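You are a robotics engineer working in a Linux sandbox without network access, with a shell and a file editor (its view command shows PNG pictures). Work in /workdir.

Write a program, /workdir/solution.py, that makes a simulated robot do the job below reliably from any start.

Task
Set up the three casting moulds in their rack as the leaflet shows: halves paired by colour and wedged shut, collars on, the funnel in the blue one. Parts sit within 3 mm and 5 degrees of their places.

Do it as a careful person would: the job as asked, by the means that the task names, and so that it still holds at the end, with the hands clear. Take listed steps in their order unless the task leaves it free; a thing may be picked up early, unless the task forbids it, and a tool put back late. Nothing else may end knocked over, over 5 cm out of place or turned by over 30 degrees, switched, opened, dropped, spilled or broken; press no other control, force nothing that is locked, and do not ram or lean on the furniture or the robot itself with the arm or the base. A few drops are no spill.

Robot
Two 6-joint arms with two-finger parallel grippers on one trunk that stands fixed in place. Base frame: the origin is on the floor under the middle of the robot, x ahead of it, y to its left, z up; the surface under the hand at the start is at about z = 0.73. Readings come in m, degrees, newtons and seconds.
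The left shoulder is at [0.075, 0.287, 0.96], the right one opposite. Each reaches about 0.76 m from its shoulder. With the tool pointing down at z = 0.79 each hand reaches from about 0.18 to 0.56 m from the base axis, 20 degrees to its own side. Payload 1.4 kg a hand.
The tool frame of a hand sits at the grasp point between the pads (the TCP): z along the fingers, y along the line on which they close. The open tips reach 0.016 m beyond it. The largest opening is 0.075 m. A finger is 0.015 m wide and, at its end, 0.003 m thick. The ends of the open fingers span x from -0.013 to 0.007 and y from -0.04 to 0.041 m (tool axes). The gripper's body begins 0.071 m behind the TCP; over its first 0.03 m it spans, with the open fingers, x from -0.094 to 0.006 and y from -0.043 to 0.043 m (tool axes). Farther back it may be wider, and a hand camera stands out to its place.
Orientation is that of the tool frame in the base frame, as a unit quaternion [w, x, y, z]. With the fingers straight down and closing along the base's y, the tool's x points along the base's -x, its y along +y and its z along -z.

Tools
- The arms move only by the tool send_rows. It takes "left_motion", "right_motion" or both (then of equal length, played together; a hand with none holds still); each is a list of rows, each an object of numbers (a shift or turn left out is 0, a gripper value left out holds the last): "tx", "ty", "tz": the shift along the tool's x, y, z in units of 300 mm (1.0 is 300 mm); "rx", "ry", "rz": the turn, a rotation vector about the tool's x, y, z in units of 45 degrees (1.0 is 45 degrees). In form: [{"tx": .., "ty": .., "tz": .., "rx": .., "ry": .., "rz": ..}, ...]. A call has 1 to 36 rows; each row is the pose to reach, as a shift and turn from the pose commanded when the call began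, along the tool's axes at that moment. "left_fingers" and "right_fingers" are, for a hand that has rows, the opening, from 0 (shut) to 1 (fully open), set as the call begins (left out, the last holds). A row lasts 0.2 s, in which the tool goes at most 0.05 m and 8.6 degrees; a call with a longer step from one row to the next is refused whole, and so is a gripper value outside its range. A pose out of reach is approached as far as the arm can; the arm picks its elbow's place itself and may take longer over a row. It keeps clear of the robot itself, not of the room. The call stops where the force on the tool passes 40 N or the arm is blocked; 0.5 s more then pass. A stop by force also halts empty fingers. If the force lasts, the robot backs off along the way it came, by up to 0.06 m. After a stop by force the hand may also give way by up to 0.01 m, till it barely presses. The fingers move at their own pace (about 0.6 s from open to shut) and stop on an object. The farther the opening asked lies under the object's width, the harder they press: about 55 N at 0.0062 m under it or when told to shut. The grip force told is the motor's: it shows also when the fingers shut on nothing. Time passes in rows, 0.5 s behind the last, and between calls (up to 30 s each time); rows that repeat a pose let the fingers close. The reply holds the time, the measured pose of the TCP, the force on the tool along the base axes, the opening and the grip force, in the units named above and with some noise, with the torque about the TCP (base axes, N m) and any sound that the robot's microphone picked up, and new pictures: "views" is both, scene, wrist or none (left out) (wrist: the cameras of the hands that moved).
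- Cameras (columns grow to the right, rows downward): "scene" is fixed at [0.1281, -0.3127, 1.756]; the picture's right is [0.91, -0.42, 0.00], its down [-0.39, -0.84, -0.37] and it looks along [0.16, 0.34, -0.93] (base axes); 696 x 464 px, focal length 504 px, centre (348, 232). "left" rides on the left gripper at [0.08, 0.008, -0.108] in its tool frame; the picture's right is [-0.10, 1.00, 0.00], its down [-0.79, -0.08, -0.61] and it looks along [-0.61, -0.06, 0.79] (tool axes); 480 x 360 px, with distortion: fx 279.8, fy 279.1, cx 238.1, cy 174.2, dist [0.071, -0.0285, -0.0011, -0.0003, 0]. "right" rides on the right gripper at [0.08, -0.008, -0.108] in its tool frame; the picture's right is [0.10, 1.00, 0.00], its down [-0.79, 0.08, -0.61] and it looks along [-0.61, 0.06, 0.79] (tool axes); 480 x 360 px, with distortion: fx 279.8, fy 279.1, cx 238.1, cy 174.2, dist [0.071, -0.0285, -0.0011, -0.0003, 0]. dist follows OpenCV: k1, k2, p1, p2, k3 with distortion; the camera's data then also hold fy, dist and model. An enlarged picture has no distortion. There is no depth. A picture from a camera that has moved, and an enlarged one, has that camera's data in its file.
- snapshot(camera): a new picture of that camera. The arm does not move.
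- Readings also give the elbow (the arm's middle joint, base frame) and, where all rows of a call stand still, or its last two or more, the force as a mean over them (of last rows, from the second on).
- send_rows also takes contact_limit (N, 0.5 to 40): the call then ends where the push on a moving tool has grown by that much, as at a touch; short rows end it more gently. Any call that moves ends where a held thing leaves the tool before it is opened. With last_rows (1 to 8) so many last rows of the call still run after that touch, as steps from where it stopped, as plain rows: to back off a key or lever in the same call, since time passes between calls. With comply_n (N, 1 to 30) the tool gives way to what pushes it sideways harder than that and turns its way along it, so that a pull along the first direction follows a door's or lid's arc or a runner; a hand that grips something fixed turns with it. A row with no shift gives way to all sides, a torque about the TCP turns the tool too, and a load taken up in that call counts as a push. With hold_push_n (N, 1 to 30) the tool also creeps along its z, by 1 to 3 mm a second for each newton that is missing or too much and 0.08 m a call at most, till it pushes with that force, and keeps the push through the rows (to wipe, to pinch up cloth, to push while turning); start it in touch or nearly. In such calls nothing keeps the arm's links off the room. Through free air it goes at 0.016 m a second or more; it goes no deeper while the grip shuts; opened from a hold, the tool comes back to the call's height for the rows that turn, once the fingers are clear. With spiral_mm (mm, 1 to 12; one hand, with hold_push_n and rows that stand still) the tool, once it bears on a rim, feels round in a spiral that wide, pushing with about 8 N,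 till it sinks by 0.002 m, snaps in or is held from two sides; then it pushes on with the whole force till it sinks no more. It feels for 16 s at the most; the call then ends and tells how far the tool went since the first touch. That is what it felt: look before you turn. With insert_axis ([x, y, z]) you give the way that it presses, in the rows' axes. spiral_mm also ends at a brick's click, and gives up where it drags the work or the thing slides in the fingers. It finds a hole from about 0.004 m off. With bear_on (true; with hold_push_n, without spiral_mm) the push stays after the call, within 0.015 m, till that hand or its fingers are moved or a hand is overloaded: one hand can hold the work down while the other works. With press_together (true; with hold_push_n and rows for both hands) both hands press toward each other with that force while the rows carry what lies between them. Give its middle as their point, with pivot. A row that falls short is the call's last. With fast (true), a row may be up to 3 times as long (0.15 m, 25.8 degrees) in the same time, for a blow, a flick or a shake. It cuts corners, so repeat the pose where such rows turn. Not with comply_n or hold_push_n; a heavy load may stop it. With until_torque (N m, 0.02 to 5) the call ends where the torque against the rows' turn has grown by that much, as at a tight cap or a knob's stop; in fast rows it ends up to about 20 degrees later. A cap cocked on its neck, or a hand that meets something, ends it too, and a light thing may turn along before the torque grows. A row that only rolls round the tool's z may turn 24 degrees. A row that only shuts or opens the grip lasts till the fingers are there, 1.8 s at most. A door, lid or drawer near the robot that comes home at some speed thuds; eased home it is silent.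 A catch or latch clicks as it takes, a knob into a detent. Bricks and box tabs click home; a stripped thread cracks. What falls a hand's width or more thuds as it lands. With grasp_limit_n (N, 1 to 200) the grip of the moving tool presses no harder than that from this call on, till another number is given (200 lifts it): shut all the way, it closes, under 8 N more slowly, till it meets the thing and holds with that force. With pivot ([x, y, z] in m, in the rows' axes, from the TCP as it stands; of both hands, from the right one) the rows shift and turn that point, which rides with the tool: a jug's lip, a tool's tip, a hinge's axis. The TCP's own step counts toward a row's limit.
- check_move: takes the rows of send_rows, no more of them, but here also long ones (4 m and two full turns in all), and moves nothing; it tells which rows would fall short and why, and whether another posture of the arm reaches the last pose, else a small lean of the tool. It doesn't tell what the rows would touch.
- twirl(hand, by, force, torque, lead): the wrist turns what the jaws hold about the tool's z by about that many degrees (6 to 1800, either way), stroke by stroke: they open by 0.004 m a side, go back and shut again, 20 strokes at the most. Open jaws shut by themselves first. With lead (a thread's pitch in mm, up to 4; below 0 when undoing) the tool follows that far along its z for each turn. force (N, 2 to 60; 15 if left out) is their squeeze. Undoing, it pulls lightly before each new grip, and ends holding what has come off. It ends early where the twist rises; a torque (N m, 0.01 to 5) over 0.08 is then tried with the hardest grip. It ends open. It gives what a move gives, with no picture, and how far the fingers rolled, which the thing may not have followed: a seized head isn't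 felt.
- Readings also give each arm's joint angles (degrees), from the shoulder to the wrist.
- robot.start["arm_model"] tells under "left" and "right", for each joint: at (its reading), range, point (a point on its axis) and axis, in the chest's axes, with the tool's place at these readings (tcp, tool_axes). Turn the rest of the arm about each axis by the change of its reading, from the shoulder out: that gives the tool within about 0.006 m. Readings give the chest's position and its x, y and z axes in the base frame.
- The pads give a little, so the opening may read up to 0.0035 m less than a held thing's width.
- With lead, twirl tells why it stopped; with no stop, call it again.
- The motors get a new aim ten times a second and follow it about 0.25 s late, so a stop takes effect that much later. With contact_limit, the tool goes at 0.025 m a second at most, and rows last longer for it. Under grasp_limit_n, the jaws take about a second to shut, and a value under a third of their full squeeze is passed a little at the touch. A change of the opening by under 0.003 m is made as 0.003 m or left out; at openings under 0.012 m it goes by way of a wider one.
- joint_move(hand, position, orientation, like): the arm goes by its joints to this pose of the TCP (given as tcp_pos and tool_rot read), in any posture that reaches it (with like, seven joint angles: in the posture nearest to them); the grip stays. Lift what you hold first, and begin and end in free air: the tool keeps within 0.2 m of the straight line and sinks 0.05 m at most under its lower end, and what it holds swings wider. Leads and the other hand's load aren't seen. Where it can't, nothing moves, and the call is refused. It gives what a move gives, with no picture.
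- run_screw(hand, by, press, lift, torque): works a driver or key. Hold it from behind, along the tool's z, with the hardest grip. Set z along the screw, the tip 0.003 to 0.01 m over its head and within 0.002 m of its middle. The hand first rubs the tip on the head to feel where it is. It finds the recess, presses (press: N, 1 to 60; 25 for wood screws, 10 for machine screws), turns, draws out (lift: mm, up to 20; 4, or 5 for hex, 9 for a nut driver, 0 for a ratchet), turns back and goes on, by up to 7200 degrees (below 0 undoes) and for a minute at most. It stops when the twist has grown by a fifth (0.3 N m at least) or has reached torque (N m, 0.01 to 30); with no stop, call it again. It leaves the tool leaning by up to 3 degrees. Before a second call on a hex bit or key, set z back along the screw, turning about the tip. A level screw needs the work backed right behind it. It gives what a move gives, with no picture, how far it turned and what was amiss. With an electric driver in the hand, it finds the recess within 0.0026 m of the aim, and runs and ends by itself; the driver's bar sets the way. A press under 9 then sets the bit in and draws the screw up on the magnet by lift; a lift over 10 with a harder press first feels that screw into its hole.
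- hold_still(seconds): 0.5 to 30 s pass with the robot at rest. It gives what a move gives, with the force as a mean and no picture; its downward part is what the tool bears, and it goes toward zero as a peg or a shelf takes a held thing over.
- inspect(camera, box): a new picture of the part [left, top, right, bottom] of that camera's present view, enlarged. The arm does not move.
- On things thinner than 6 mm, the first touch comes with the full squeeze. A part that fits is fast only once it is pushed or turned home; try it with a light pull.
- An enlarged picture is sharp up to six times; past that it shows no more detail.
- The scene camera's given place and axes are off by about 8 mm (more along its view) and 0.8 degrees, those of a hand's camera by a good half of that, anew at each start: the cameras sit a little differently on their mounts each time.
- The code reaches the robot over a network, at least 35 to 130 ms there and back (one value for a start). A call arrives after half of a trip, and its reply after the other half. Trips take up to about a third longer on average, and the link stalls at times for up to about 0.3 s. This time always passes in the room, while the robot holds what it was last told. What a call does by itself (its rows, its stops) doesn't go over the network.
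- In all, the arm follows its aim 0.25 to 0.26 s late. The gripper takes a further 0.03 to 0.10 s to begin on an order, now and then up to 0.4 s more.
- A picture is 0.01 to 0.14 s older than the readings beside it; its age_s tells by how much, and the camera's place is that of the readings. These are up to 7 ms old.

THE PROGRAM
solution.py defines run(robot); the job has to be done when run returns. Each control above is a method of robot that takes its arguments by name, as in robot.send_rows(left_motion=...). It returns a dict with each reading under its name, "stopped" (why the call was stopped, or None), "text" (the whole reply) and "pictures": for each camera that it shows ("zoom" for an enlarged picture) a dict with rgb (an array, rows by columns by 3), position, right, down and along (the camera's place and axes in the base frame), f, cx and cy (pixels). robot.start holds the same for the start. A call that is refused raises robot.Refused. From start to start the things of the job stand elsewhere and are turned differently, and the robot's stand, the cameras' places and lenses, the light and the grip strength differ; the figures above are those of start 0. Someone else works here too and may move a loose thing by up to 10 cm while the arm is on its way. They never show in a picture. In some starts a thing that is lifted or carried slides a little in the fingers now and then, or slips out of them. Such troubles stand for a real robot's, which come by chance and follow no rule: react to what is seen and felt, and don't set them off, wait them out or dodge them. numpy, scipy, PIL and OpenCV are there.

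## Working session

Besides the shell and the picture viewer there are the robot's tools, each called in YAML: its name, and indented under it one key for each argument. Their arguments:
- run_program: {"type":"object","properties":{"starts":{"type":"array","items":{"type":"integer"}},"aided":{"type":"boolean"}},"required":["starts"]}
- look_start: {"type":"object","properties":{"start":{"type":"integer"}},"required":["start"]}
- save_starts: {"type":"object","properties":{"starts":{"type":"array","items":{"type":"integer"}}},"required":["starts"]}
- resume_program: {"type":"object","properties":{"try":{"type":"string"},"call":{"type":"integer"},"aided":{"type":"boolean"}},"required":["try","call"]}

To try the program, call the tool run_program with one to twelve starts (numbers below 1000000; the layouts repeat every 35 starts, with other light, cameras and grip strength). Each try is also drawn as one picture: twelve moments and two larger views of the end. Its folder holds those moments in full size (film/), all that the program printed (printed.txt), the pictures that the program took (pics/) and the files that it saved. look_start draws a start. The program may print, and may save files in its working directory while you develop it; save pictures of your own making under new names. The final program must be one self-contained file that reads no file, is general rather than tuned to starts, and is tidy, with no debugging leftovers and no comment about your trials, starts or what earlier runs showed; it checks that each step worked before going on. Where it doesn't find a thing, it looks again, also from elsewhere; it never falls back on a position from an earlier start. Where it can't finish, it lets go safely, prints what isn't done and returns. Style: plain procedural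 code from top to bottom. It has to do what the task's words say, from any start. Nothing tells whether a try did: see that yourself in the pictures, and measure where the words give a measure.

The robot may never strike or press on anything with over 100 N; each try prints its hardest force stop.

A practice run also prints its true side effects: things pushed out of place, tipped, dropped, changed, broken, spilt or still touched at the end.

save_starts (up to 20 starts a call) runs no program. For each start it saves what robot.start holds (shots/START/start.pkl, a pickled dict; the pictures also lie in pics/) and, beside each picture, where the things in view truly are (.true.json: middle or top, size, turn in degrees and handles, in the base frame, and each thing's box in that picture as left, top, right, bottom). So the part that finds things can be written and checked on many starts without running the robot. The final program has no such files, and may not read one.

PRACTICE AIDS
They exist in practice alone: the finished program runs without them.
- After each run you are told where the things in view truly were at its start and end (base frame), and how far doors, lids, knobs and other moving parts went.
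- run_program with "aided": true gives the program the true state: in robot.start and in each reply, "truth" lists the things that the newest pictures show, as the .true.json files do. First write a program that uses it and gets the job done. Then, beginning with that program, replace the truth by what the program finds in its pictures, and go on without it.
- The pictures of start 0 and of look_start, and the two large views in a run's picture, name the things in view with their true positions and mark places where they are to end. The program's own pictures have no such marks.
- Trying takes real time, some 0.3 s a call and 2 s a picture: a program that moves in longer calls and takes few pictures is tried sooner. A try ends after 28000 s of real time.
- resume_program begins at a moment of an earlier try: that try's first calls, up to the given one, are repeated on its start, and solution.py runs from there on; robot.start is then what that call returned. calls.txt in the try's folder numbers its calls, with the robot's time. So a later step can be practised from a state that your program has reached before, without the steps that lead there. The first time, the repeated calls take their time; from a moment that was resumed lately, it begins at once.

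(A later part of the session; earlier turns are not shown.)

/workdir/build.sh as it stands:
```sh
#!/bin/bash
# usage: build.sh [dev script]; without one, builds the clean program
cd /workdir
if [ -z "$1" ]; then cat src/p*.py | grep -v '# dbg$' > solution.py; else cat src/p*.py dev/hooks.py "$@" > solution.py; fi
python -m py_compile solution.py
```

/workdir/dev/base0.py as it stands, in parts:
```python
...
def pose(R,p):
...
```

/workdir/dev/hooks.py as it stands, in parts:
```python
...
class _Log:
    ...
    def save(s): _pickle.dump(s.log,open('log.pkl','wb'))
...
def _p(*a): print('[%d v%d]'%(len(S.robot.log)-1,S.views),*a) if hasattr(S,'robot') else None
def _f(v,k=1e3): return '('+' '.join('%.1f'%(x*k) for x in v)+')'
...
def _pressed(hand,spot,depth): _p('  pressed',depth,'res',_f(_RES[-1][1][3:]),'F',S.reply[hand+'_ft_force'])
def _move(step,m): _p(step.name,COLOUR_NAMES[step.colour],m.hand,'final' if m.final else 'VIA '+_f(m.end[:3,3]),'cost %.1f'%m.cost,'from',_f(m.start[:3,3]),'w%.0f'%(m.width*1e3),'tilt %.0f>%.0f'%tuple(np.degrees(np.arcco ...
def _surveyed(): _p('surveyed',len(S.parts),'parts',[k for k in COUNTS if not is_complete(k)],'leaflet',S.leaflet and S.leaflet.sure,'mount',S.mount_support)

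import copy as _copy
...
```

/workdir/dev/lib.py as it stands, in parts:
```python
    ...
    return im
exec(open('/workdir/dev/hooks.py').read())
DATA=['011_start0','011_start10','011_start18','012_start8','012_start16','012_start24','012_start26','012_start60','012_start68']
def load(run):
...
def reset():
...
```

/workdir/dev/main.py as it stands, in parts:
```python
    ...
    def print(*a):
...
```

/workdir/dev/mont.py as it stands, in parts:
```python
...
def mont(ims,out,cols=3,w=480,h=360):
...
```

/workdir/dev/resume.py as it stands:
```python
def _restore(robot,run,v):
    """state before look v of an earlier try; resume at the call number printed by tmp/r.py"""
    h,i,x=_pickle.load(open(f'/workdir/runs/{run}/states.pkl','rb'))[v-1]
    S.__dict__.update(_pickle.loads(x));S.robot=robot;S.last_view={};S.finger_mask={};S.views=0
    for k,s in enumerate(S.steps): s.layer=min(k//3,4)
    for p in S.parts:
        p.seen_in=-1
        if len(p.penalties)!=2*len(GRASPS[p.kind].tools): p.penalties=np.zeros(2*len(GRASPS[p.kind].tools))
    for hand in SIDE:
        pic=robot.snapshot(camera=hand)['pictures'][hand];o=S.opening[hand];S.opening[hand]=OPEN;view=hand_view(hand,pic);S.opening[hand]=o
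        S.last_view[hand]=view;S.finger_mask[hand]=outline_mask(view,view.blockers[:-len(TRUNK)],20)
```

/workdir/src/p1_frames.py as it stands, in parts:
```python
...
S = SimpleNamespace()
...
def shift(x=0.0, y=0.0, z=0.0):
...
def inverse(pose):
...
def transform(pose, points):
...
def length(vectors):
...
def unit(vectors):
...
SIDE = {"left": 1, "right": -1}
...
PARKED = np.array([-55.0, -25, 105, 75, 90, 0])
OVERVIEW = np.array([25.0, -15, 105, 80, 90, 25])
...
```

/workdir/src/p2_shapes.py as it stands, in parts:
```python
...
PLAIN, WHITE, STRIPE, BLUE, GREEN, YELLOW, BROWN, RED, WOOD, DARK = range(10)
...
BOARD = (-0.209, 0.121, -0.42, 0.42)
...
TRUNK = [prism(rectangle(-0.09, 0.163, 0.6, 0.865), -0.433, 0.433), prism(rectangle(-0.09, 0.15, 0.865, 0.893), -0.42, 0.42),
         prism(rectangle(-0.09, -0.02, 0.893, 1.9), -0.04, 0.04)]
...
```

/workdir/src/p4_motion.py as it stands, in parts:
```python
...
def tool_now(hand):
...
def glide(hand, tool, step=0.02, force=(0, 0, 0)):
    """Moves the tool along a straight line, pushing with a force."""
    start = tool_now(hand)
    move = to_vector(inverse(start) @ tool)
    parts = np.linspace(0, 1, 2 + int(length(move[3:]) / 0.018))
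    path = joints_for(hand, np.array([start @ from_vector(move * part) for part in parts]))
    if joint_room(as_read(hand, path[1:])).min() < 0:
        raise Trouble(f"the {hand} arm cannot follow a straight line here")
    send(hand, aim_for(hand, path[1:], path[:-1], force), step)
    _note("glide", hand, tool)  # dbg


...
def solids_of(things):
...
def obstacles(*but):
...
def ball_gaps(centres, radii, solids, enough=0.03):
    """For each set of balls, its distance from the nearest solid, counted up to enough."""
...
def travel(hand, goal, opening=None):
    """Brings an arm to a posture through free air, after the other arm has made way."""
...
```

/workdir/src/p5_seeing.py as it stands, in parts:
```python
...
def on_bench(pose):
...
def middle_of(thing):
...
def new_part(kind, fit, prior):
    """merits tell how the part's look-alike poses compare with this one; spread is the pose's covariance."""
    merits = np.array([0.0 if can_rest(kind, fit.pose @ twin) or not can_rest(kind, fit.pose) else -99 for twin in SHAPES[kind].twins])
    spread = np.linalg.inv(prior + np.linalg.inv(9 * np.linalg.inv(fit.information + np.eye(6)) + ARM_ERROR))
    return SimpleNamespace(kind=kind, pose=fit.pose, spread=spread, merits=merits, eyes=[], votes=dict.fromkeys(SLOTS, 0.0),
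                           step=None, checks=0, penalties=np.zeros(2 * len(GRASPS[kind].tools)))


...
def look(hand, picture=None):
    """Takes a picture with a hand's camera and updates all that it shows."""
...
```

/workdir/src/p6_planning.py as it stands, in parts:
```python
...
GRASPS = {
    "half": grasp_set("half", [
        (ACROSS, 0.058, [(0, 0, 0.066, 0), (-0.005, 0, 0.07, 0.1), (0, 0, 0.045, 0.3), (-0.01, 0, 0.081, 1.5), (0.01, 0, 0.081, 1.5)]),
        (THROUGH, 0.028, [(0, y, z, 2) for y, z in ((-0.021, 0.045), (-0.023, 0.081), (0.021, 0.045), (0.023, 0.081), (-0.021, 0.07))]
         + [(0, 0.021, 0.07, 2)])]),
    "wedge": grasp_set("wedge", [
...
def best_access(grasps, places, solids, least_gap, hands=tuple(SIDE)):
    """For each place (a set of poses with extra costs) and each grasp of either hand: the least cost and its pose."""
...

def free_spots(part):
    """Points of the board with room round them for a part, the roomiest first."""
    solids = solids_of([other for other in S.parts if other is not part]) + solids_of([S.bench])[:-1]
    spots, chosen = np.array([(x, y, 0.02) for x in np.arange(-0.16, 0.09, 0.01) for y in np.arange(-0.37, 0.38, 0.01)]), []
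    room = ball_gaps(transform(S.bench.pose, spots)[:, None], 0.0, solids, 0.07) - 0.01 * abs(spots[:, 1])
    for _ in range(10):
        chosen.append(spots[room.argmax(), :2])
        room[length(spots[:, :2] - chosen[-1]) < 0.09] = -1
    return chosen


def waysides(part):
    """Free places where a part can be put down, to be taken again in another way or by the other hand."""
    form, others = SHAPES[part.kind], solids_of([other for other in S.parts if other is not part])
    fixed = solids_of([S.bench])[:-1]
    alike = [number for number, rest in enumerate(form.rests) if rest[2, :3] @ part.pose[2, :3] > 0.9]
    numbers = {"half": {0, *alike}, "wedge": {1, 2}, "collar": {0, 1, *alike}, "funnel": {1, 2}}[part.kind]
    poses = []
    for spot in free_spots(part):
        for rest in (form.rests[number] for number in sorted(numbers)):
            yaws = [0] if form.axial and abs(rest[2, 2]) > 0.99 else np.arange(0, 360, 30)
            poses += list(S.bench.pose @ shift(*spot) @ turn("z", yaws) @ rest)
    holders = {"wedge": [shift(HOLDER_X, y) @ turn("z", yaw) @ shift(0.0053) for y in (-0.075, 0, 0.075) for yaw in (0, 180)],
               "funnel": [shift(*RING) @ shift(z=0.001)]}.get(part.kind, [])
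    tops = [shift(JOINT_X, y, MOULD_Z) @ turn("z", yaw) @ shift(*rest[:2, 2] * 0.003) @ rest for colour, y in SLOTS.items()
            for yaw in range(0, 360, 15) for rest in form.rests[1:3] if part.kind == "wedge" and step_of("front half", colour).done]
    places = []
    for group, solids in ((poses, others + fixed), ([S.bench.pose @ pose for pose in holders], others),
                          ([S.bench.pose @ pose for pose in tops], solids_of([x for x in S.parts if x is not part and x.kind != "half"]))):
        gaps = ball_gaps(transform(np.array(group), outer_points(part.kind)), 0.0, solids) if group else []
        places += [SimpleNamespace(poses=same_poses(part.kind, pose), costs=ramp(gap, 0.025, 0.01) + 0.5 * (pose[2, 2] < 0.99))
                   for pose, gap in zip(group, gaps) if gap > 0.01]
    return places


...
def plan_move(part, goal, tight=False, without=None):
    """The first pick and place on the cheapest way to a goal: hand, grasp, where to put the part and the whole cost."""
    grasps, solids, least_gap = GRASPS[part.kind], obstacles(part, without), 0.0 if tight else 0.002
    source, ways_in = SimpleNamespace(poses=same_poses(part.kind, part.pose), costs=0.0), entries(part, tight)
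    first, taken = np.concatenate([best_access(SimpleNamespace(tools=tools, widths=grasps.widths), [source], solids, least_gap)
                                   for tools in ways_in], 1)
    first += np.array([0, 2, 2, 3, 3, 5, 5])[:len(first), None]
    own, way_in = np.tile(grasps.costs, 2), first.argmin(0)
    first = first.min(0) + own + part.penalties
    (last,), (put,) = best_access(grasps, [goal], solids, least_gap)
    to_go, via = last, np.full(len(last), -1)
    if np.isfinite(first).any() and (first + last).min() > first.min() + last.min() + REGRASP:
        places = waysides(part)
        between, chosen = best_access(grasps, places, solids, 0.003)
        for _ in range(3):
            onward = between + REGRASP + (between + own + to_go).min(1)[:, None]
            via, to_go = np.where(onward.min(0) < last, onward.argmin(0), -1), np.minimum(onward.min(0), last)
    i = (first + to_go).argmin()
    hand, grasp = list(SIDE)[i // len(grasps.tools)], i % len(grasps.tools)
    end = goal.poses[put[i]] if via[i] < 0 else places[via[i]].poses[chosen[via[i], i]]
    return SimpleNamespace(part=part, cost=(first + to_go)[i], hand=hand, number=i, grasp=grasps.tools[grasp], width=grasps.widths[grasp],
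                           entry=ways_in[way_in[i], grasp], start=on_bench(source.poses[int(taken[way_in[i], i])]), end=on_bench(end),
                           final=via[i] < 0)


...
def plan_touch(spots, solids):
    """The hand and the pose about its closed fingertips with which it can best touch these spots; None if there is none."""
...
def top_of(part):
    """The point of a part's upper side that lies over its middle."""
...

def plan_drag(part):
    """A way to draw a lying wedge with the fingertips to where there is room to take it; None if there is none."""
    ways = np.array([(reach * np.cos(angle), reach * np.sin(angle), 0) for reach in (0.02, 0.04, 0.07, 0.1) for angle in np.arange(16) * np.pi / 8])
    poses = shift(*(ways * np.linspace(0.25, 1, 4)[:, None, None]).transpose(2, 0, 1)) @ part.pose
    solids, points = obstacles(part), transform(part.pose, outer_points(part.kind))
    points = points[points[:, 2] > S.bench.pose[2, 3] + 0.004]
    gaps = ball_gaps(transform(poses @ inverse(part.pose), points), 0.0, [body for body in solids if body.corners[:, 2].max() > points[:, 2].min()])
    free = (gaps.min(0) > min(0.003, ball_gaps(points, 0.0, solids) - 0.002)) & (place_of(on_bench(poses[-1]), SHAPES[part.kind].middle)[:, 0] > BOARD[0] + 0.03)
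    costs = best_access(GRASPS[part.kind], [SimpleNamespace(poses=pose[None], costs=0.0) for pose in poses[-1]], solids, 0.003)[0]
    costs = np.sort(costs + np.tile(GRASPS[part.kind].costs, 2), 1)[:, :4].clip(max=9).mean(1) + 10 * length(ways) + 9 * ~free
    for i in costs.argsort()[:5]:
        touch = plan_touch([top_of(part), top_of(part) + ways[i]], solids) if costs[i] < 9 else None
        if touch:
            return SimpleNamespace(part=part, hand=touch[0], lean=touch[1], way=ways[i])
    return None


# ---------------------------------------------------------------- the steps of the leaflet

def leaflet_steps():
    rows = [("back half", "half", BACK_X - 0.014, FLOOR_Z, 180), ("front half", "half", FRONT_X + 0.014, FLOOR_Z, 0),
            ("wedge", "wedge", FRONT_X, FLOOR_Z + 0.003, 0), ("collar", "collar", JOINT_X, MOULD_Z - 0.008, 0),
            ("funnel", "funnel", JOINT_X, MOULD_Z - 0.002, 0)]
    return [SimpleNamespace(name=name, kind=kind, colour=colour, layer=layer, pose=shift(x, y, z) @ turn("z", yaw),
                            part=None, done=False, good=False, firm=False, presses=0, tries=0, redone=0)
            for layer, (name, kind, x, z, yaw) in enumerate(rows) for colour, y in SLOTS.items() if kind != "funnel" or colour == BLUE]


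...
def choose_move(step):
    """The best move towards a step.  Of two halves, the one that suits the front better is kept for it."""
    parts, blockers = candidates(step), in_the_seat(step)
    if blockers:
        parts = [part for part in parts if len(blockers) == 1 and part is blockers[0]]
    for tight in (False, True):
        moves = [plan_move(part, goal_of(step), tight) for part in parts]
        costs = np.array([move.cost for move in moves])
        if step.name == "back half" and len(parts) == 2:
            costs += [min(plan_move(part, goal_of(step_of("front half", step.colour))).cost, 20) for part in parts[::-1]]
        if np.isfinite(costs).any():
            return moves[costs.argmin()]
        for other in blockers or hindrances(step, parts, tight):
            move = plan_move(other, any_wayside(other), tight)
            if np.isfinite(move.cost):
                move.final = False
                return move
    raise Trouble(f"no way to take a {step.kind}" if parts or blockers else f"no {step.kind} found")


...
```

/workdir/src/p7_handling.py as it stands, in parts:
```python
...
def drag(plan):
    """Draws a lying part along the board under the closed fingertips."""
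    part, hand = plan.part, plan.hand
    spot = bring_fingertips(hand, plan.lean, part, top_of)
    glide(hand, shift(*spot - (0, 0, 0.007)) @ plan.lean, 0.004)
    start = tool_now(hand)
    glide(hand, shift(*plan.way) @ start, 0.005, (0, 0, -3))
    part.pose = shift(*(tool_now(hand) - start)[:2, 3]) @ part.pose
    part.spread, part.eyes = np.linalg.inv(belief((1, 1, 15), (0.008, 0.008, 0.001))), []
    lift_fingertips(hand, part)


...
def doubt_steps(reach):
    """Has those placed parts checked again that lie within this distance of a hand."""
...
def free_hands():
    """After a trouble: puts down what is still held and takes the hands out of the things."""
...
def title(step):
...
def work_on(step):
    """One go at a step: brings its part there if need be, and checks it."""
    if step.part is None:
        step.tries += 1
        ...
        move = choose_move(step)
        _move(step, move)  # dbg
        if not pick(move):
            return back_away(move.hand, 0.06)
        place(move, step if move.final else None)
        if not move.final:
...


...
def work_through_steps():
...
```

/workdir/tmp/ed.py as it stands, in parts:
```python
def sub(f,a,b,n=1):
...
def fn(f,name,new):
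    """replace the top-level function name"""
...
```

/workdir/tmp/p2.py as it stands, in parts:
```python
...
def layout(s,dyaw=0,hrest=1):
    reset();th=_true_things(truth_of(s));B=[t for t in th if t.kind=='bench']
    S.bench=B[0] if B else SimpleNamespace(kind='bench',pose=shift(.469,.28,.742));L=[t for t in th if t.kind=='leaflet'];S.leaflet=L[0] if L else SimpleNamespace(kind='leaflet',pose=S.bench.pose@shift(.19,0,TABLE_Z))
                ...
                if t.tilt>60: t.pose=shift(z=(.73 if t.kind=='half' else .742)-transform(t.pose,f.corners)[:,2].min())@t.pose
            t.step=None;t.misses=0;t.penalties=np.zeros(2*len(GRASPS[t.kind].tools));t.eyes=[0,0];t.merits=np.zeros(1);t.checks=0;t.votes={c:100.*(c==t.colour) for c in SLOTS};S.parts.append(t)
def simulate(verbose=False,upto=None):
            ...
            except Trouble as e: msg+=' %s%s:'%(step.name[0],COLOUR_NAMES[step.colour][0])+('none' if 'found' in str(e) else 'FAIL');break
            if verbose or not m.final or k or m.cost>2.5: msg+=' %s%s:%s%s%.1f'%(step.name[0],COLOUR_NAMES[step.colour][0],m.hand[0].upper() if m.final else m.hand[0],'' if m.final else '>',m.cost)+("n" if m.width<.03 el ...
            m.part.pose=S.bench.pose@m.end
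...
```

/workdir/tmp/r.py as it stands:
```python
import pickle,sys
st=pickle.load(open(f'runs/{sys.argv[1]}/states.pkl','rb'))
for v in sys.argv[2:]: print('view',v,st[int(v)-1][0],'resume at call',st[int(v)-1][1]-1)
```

```bash
cd /workdir && cat runs/019_start6/dbg.txt | cut -c1-150; python - <<'E'
import pickle,numpy as np
log=pickle.load(open('/workdir/runs/019_start6/log.pkl','rb'))
for i,(n,k,m,a) in enumerate(log):
    h='right' if i<17 else 'left'
    if n=='send_rows': print(i,m[h+'_tcp_pos'],m[h+'_ft_force'],m[h+'_opening'])
E
```

```text
drag left (7.7 -18.5 0.0) from (-137.6 -121.4 7.3) (229.0 -120.9 746.3) [0.231, -0.127, 0.746]
after (232.4 -132.7 747.0) 0 [([0.234, -0.136, 0.746], -1.0)]
drag left (-3.8 9.2 -0.0) from (-135.1 -133.3 7.8) (232.4 -132.7 747.0) [0.234, -0.136, 0.746]
after (232.3 -132.2 747.4) 0 [([0.234, -0.136, 0.746], -1.0)]
cpu 10 views 5
4 [0.1656, -0.4648, 1.0623] [1.0, 0.8, 0.3] 0.0718
6 [0.1656, -0.4647, 1.0623] [1.2, 0.1, -0.3] 0.0718
7 [0.1656, -0.4647, 1.0623] [0.9, -0.2, -0.3] 0.0718
8 [0.1656, -0.4647, 1.0624] [0.7, -0.8, 0.7] 0.0718
9 [0.1655, -0.4647, 1.0624] [1.0, 0.1, 0.3] 0.0718
10 [0.1655, -0.4647, 1.0624] [0.9, -0.1, -0.4] 0.0718
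11 [0.1655, -0.4647, 1.0624] [0.4, 0.0, 0.0] 0.0718
12 [0.1655, -0.4647, 1.0624] [0.2, -0.5, -0.5] 0.0718
13 [0.1655, -0.4647, 1.0624] [0.9, -0.1, -0.1] 0.0718
14 [0.1655, -0.4647, 1.0624] [1.0, -0.7, 0.7] 0.0718
16 [0.1654, -0.4646, 1.0624] [0.9, -0.1, 0.1] 0.0718
18 [0.2234, -0.1556, 0.8779] [2.9, -3.9, 0.5] 0.0
19 [0.2241, -0.1565, 0.7988] [-1.5, 1.5, 2.2] 0.0
20 [0.2234, -0.1563, 0.7905] [-1.0, 2.0, 0.9] 0.0
21 [0.2224, -0.1573, 0.7798] [0.4, -0.6, 5.8] 0.0
22 [0.2216, -0.1534, 0.7806] [2.4, -4.7, 2.0] 0.0
23 [0.2219, -0.1534, 0.7805] [-1.3, 3.3, 0.2] 0.0
24 [0.2211, -0.1515, 0.8015] [-1.1, 3.6, -1.0] 0.0
25 [0.2219, -0.1506, 0.8359] [-0.9, -0.2, -1.4] 0.0
26 [0.2216, -0.1509, 0.8364] [0.8, -0.9, -1.5] 0.075
```

```bash
cd /workdir && cat > tmp/p8.py <<'E'
exec(open('tmp/p2.py').read())
def top(s,ax=None):
    im=np.full((260,560,3),255,np.uint8);B=S.bench.pose
    f=lambda P:np.c_[280-(P[:,1]-B[1,3])*620,200-(P[:,0]-.25)*620].astype(np.int32)
    for b in TRUNK[:1]+TRUNK[3:]+solids_of([S.bench]): cv2.polylines(im,[cv2.convexHull(f(b.corners))],True,(150,150,150))
    for p in S.parts:
        for b in solids_of([p]): cv2.polylines(im,[cv2.convexHull(f(b.corners))],True,{'half':(0,0,255),'wedge':(200,80,0),'collar':(0,150,0),'funnel':(255,0,0)}[p.kind])
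    return str(s),im
ims=[]
for s in (23,25):
    layout(s);S.read={h:OVERVIEW for h in SIDE};S.play={h:0 for h in SIDE};simulate(upto=('wedge',BLUE));ims.append(top(s))
mont(ims,'tmp/a.png',2,560,260)
E
python tmp/p8.py
```

```text
(no output)
```

View /workdir/tmp/a.png

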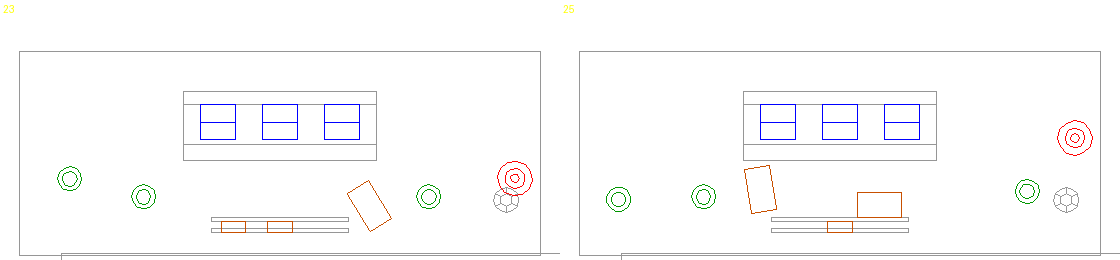

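```bash
cd /workdir && cat > tmp/e.py <<'E'
exec(open('tmp/ed.py').read())
fn(6,'plan_drag','''
def plan_drag(part):
    """A way of two legs along which the fingertips can draw a lying wedge to where there is room to take it, or None."""
    cell, cells = 0.01, np.indices((25, 25)).reshape(2, -1).T - 12
    ways = np.c_[cells * cell, np.zeros(len(cells))]
    outline = transform(part.pose, [(-0.004, y, z) for y in np.linspace(-0.02, 0.02, 5) for z in np.linspace(0, 0.07, 8)])
    outline[:, 2] = middle_of(part)[2] + 0.004
    gaps = ball_gaps(outline + ways[:, None], 0.0, things_on_board(part))
    x, y, _ = transform(inverse(S.bench.pose), middle_of(part) + ways).T
    free = (gaps > np.minimum(0.007, gaps[len(gaps) // 2] + 0.2 * length(ways)) - 0.002) & (abs(y) < BOARD[3] - 0.03)
    free &= (x > BOARD[0] + 0.03) & (x < BOARD[1] - 0.03)
    ends = np.flatnonzero(free & (cells % 2 == 0).all(1) & (length(ways) > 0.025))
    if not len(ends):
        return None
    grasps, solids = GRASPS[part.kind], obstacles(part)
    costs = best_access(grasps, [SimpleNamespace(poses=shift(*ways[[i]].T) @ part.pose, costs=0.0) for i in ends], solids, 0.003)[0]
    costs = np.sort(costs + np.tile(grasps.costs, 2), 1)[:, :6].clip(max=6).mean(1) + 8 * length(ways[ends])
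    for end in ends[costs.argsort()][:min(12, (costs < 6).sum())]:
        parts = np.linspace(0, 1, 20)[:, None, None]
        passed = np.rint(np.concatenate([cells * parts, cells + (cells[end] - cells) * parts])).astype(int)
        detours = np.where(free[(passed + 12) @ (25, 1)].all(0), length(cells) + length(cells[end] - cells), np.inf)
        legs = ways[[detours.argmin(), end]]
        touch = np.isfinite(detours.min()) and plan_touch(top_of(part) + np.vstack([np.zeros(3), legs]), solids)
        if touch:
            return SimpleNamespace(part=part, hand=touch[0], lean=touch[1], legs=legs, cost=np.inf)
    return None
''')
fn(6,'free_spots','''
def things_on_board(but):
    return solids_of([part for part in S.parts if part is not but]) + solids_of([S.bench])[:-1]


def free_spots(part):
    """Points of the board with room round them for a part, the roomiest first."""
    spots, chosen = np.array([(x, y, 0.02) for x in np.arange(-0.16, 0.09, 0.01) for y in np.arange(-0.37, 0.38, 0.01)]), []
    room = ball_gaps(transform(S.bench.pose, spots)[:, None], 0.0, things_on_board(part), 0.07) - 0.01 * abs(spots[:, 1])
    for _ in range(10):
        chosen.append(spots[room.argmax(), :2])
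        room[length(spots[:, :2] - chosen[-1]) < 0.09] = -1
    return chosen
''')
sub(6,"    fixed = solids_of([S.bench])[:-1]\n","")
sub(6,"(poses, others + fixed)","(poses, things_on_board(part))")
sub(7,"""    start = tool_now(hand)
    glide(hand, shift(*plan.way) @ start, 0.005, (0, 0, -3))
""","""    start = tool_now(hand)
    for leg in plan.legs:
        way = (shift(*leg) @ start - tool_now(hand))[:3, 3]
        if length(way) > 0.008:
            glide(hand, shift(*leg) @ start, 0.005, 2 * unit(way) - (0, 0, 3))
""")
sub(7,"""    part.spread, part.eyes = np""","""    part.drags += 1
    part.spread, part.eyes = np""")
sub(5,"step=None, checks=0,","step=None, checks=0, drags=0,")
sub(6,"""        if np.isfinite(costs).any():
            return moves[costs.argmin()]
""","""        if np.isfinite(costs).any() and (tight or step.kind != "wedge" or moves[costs.argmin()].width < 0.06):
            return moves[costs.argmin()]
        for part in parts:
            lies = part.kind == "wedge" and abs(part.pose[2, 0]) > 0.97 and abs(on_bench(part.pose)[2, 3] - 0.004) < 0.009
            if not tight and lies and part.drags < 4 and (plan := plan_drag(part)):
                return plan
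""")
sub(6,"legs=legs, cost=np.inf)","legs=legs)")
sub(6,"""                           final=via[i] < 0)""","""                           final=via[i] < 0, legs=None)""")
sub(7,"""        _move(step, move)  # dbg
""","""        _move(step, move)  # dbg
        if move.legs is not None:
            return drag(move)
""")
E
python tmp/e.py
python - <<'E'
s=open('/workdir/dev/hooks.py').read()
s=s.replace("def _move(step,m): _p(step.name,","def _move(step,m):\n    if m.legs is not None: return _p(step.name,'DRAG cost ',m.hand,_f(m.legs[0]),_f(m.legs[1]))\n    _p(step.name,").replace("'w%.0f'%(m.width*1e3),","'w%.0f'%(m.width*1e3)+'~'*(not np.allclose(m.entry,m.grasp)),")
open('/workdir/dev/hooks.py','w').write(s)
s=open('/workdir/tmp/p2.py').read()
s=s.replace("            if verbose or","            if m.legs is not None: msg+=' DRAG%s%s'%(_f(m.legs[0,:2]),_f(m.legs[1,:2]));m.part.pose=shift(*m.legs[1])@m.part.pose;m.part.drags+=1;continue\n            if verbose or").replace("t.step=None;","t.step=None;t.drags=0;").replace("reset();th=","reset();S.read={h:OVERVIEW for h in SIDE};S.play={h:0 for h in SIDE};th=")
open('/workdir/tmp/p2.py','w').write(s)
s=open('/workdir/dev/resume.py').read().replace("p.seen_in=-1","p.seen_in=-1;vars(p).setdefault('drags',0)");open('/workdir/dev/resume.py','w').write(s)
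E
(python tmp/p2.py 16 25 34 14 > tmp/o1.txt 2>&1 & python tmp/p2.py 17 23 24 6 > tmp/o2.txt 2>&1; wait); sort -n tmp/o1.txt tmp/o2.txt | cut -c1-250
```

```text
6 n13  wg:L2.6 wy:r>12.8T wy:R6.7 t40
14 n13  wy:r>13.7T wy:R6.6 t17
16 n13  DRAG(-20.0 60.0)(-20.0 60.0) wy:l>15.2T wy:r>8.9 wy:L2.2 t22
17 n13  fg:l>4.0 fg:L1.0 wg:l>5.6 wg:L1.9 DRAG(0.0 0.0)(0.0 100.0) wy:l>13.6T wy:l>7.6 wy:L2.2 t34
23 n13  fb:l>4.0 fb:L1.0 wy:l>20.2e~T wy:R7.3 t23
24 n13  fb:r>5.4 fb:L1.0 fg:l>4.9 fg:L1.6 wy:l>13.6T wy:l>7.9 wy:L1.9 t28
25 n13  DRAG(30.0 -30.0)(0.0 -100.0) wg:r>13.1T wg:l>7.5 wg:L2.2 wy:l>0.2collar DRAG(-20.0 80.0)(-20.0 80.0) wy:l>15.0T wy:R7.6 t92
34 n13  bb:L2.6n DRAG(-40.0 20.0)(-40.0 20.0) wy:l>16.5T wy:l>7.0 wy:L1.9 t20
```

```bash
cd /workdir && cat > dev/main.py <<'E'
_run=run
class _Abort(BaseException): pass
def run(robot):
    import traceback,builtins
    global print
    R=_Log(robot);out=open('dbg.txt','w');short=[]
    def print(*a):
        builtins.print(*a,file=out,flush=True)
        if not str(a[0]).startswith(('[','  !!')): short.append(' '.join(map(str,a))[:110])
        if not stop and (len(short)>5 or getattr(S,'views',0)>330): stop.append(1);raise _Abort
    stop=[]
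    try: _run(R)
    except _Abort: short.append('ABORT')
    except Exception: stop.append(1);print(traceback.format_exc());short.append(traceback.format_exc()[-300:])
    finally:
        stop.append(1);R.save();_pickle.dump(_STATES,open('states.pkl','wb'));_pickle.dump(_RES,open('res.pkl','wb'));print('cpu %.0f views %d troubles %d'%(_time.process_time(),S.views,len(short)-1))
        builtins.print('\n'.join(short[-3:]))
E
cat > res.sh <<'E'
#!/bin/bash
# usage: res.sh run view : builds a program that carries on from that view's state
cd /workdir
cat > tmp/res_main.py <<F
def _run(robot):
    _restore(robot,'$1',$2);look(_pickle.load(open('/workdir/runs/$1/states.pkl','rb'))[$2-1][0])
    if S.held: free_hands()
    work_through_steps();doubt_steps(np.inf);work_through_steps()
    for hand in SIDE: travel(hand,PARKED)
    print('Not done',[title(s) for s in S.steps if not(s.done and s.good)])
F
./build.sh dev/resume.py dev/main.py tmp/res_main.py; python tmp/r.py $1 $2
E
chmod +x res.sh; ./res.sh 016_start6 65
```

```text
view 65 left resume at call 198
```

resume_program:
  try: "016_start6"
  call: 198
  aided: true

```text
start 6: the program ran to its end; ended at 672 s after 149 calls; force stops 0; side effects: none; picture: runs/020_start6/film.png
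truly, at the start (base frame, m): blue-striped mould half middle [0.444, 0.388, 0.784], turned 177.0 degrees; blue-striped mould half middle [0.371, -0.314, 0.784], turned -87.0 degrees; wooden wedge middle [0.206, 0.105, 0.777], turned -90.0 degrees; pouring collar middle [0.338, 0.335, 0.755], turned -19.0 degrees; green-striped mould half middle [0.253, 0.398, 0.784], turned -33.0 degrees; green-striped mould half middle [0.362, -0.214, 0.784], turned 78.0 degrees; wooden wedge middle [0.232, 0.039, 0.777], turned -113.0 degrees; pouring collar middle [0.28, 0.259, 0.755], turned -62.0 degrees; yellow-striped mould half middle [0.368, 0.266, 0.784], turned -139.0 degrees; yellow-striped mould half middle [0.471, -0.005, 0.784], turned 105.0 degrees; wooden wedge middle [0.231, -0.127, 0.746], turned -1.0 degrees; pouring collar middle [0.3, -0.25, 0.755], turned -79.0 degrees; slip funnel middle [0.25, -0.335, 0.773], turned -90.0 degrees; casting rack middle [0.369, 0.03, 0.777], turned -90.0 degrees; casting mould board middle [0.325, 0.03, 0.748], turned -90.0 degrees; casting mould leaflet middle [0.651, 0.101, 0.863], turned -79.0 degrees
truly, at the end (base frame, m): blue-striped mould half middle [0.363, 0.129, 0.804], turned 90.0 degrees; blue-striped mould half middle [0.388, 0.13, 0.804], turned -90.0 degrees; wooden wedge middle [0.338, 0.029, 0.801], turned -90.0 degrees; pouring collar middle [0.338, 0.335, 0.755], turned -19.0 degrees; green-striped mould half middle [0.388, 0.029, 0.804], turned -90.0 degrees; green-striped mould half middle [0.363, 0.029, 0.804], turned 90.0 degrees; wooden wedge middle [0.338, 0.13, 0.801], turned -90.0 degrees; pouring collar middle [0.28, 0.259, 0.755], turned -62.0 degrees; yellow-striped mould half middle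 [0.388, -0.069, 0.804], turned -90.0 degrees; yellow-striped mould half middle [0.363, -0.069, 0.804], turned 90.0 degrees; wooden wedge middle [0.253, 0.032, 0.759], turned -84.0 degrees; pouring collar middle [0.3, -0.25, 0.755], turned -79.0 degrees; slip funnel middle [0.25, -0.335, 0.773], turned -90.0 degrees; casting mould board middle [0.325, 0.03, 0.748], turned -90.0 degrees; casting rack middle [0.369, 0.03, 0.777], turned -90.0 degrees
wedge of the yellow mould: no way to take a wedge
ABORT
cpu 142 views 43 troubles 6
```

```bash
cd /workdir && ls && wc -l src/*.py dev/*.py && cat build.sh res.sh && python tmp/t.py 020_start6 0 3 8
```

```text
__pycache__
build.sh
dev
pics
res.sh
runs
shots
solution.py
src
start0
tmp
   143 src/p1_frames.py
   221 src/p2_shapes.py
   235 src/p3_vision.py
   255 src/p4_motion.py
   469 src/p5_seeing.py
   300 src/p6_planning.py
   464 src/p7_handling.py
    86 dev/base0.py
   154 dev/cal.py
    15 dev/e1.py
    34 dev/e2.py
    24 dev/e3.py
    35 dev/e4.py
    19 dev/e5.py
    28 dev/e6.py
    19 dev/e7.py
     8 dev/e8.py
    66 dev/hooks.py
    46 dev/lib.py
    17 dev/main.py
     9 dev/mont.py
    11 dev/resume.py
  2658 total
#!/bin/bash
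# usage: build.sh [dev script]; without one, builds the clean program
cd /workdir
if [ -z "$1" ]; then cat src/p*.py | grep -v '# dbg$' > solution.py; else cat src/p*.py dev/hooks.py "$@" > solution.py; fi
python -m py_compile solution.py
#!/bin/bash
# usage: res.sh run view : builds a program that carries on from that view's state
cd /workdir
cat > tmp/res_main.py <<F
def _run(robot):
    _restore(robot,'$1',$2);look(_pickle.load(open('/workdir/runs/$1/states.pkl','rb'))[$2-1][0])
    if S.held: free_hands()
    work_through_steps();doubt_steps(np.inf);work_through_steps()
    for hand in SIDE: travel(hand,PARKED)
    print('Not done',[title(s) for s in S.steps if not(s.done and s.good)])
F
./build.sh dev/resume.py dev/main.py tmp/res_main.py; python tmp/r.py $1 $2
== 020_start6 6 troubles
[113 v33]   pick 0.0 seen 0.98 (-0.6 1.3 1.1) 0.5deg gap 8.7
[116 v33]   grip 39.3 of 40.0, 28N res (-0.4 1.5 -2.8)
[124 v36]   lined 0.2deg (-0.5 -0.9 1.2) res (0.2 -0.2 -0.7) held 0.81 n17 bench
[126 v37]   lowered 3.7deg (16.4 3.3 -16.9) res (-10.8 -2.0 24.5) F [-1.0, 0.3, 12.2] held 0.68
[129 v38]   lined 0.3deg (-3.4 -2.7 -2.5) res (1.0 0.5 -0.7) held 0.78 n16 bench
[131 v39]   lined 0.3deg (-0.8 -1.3 1.3) res (0.4 0.7 -0.8) held 0.82 n15 bench
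[133 v40]   lowered 1.4deg (-6.7 3.3 3.6) res (3.9 -3.7 1.1) F [1.2, -0.2, 3.0] held 0.76
[138 v41] wedge yellow right final cost 3.2 from (-154.0 -0.0 0.0) w40 tilt 0>0
wedge of the yellow mould: no way to take a wedge
wedge of the yellow mould: no way to take a wedge
wedge of the yellow mould: no way to take a wedge
```

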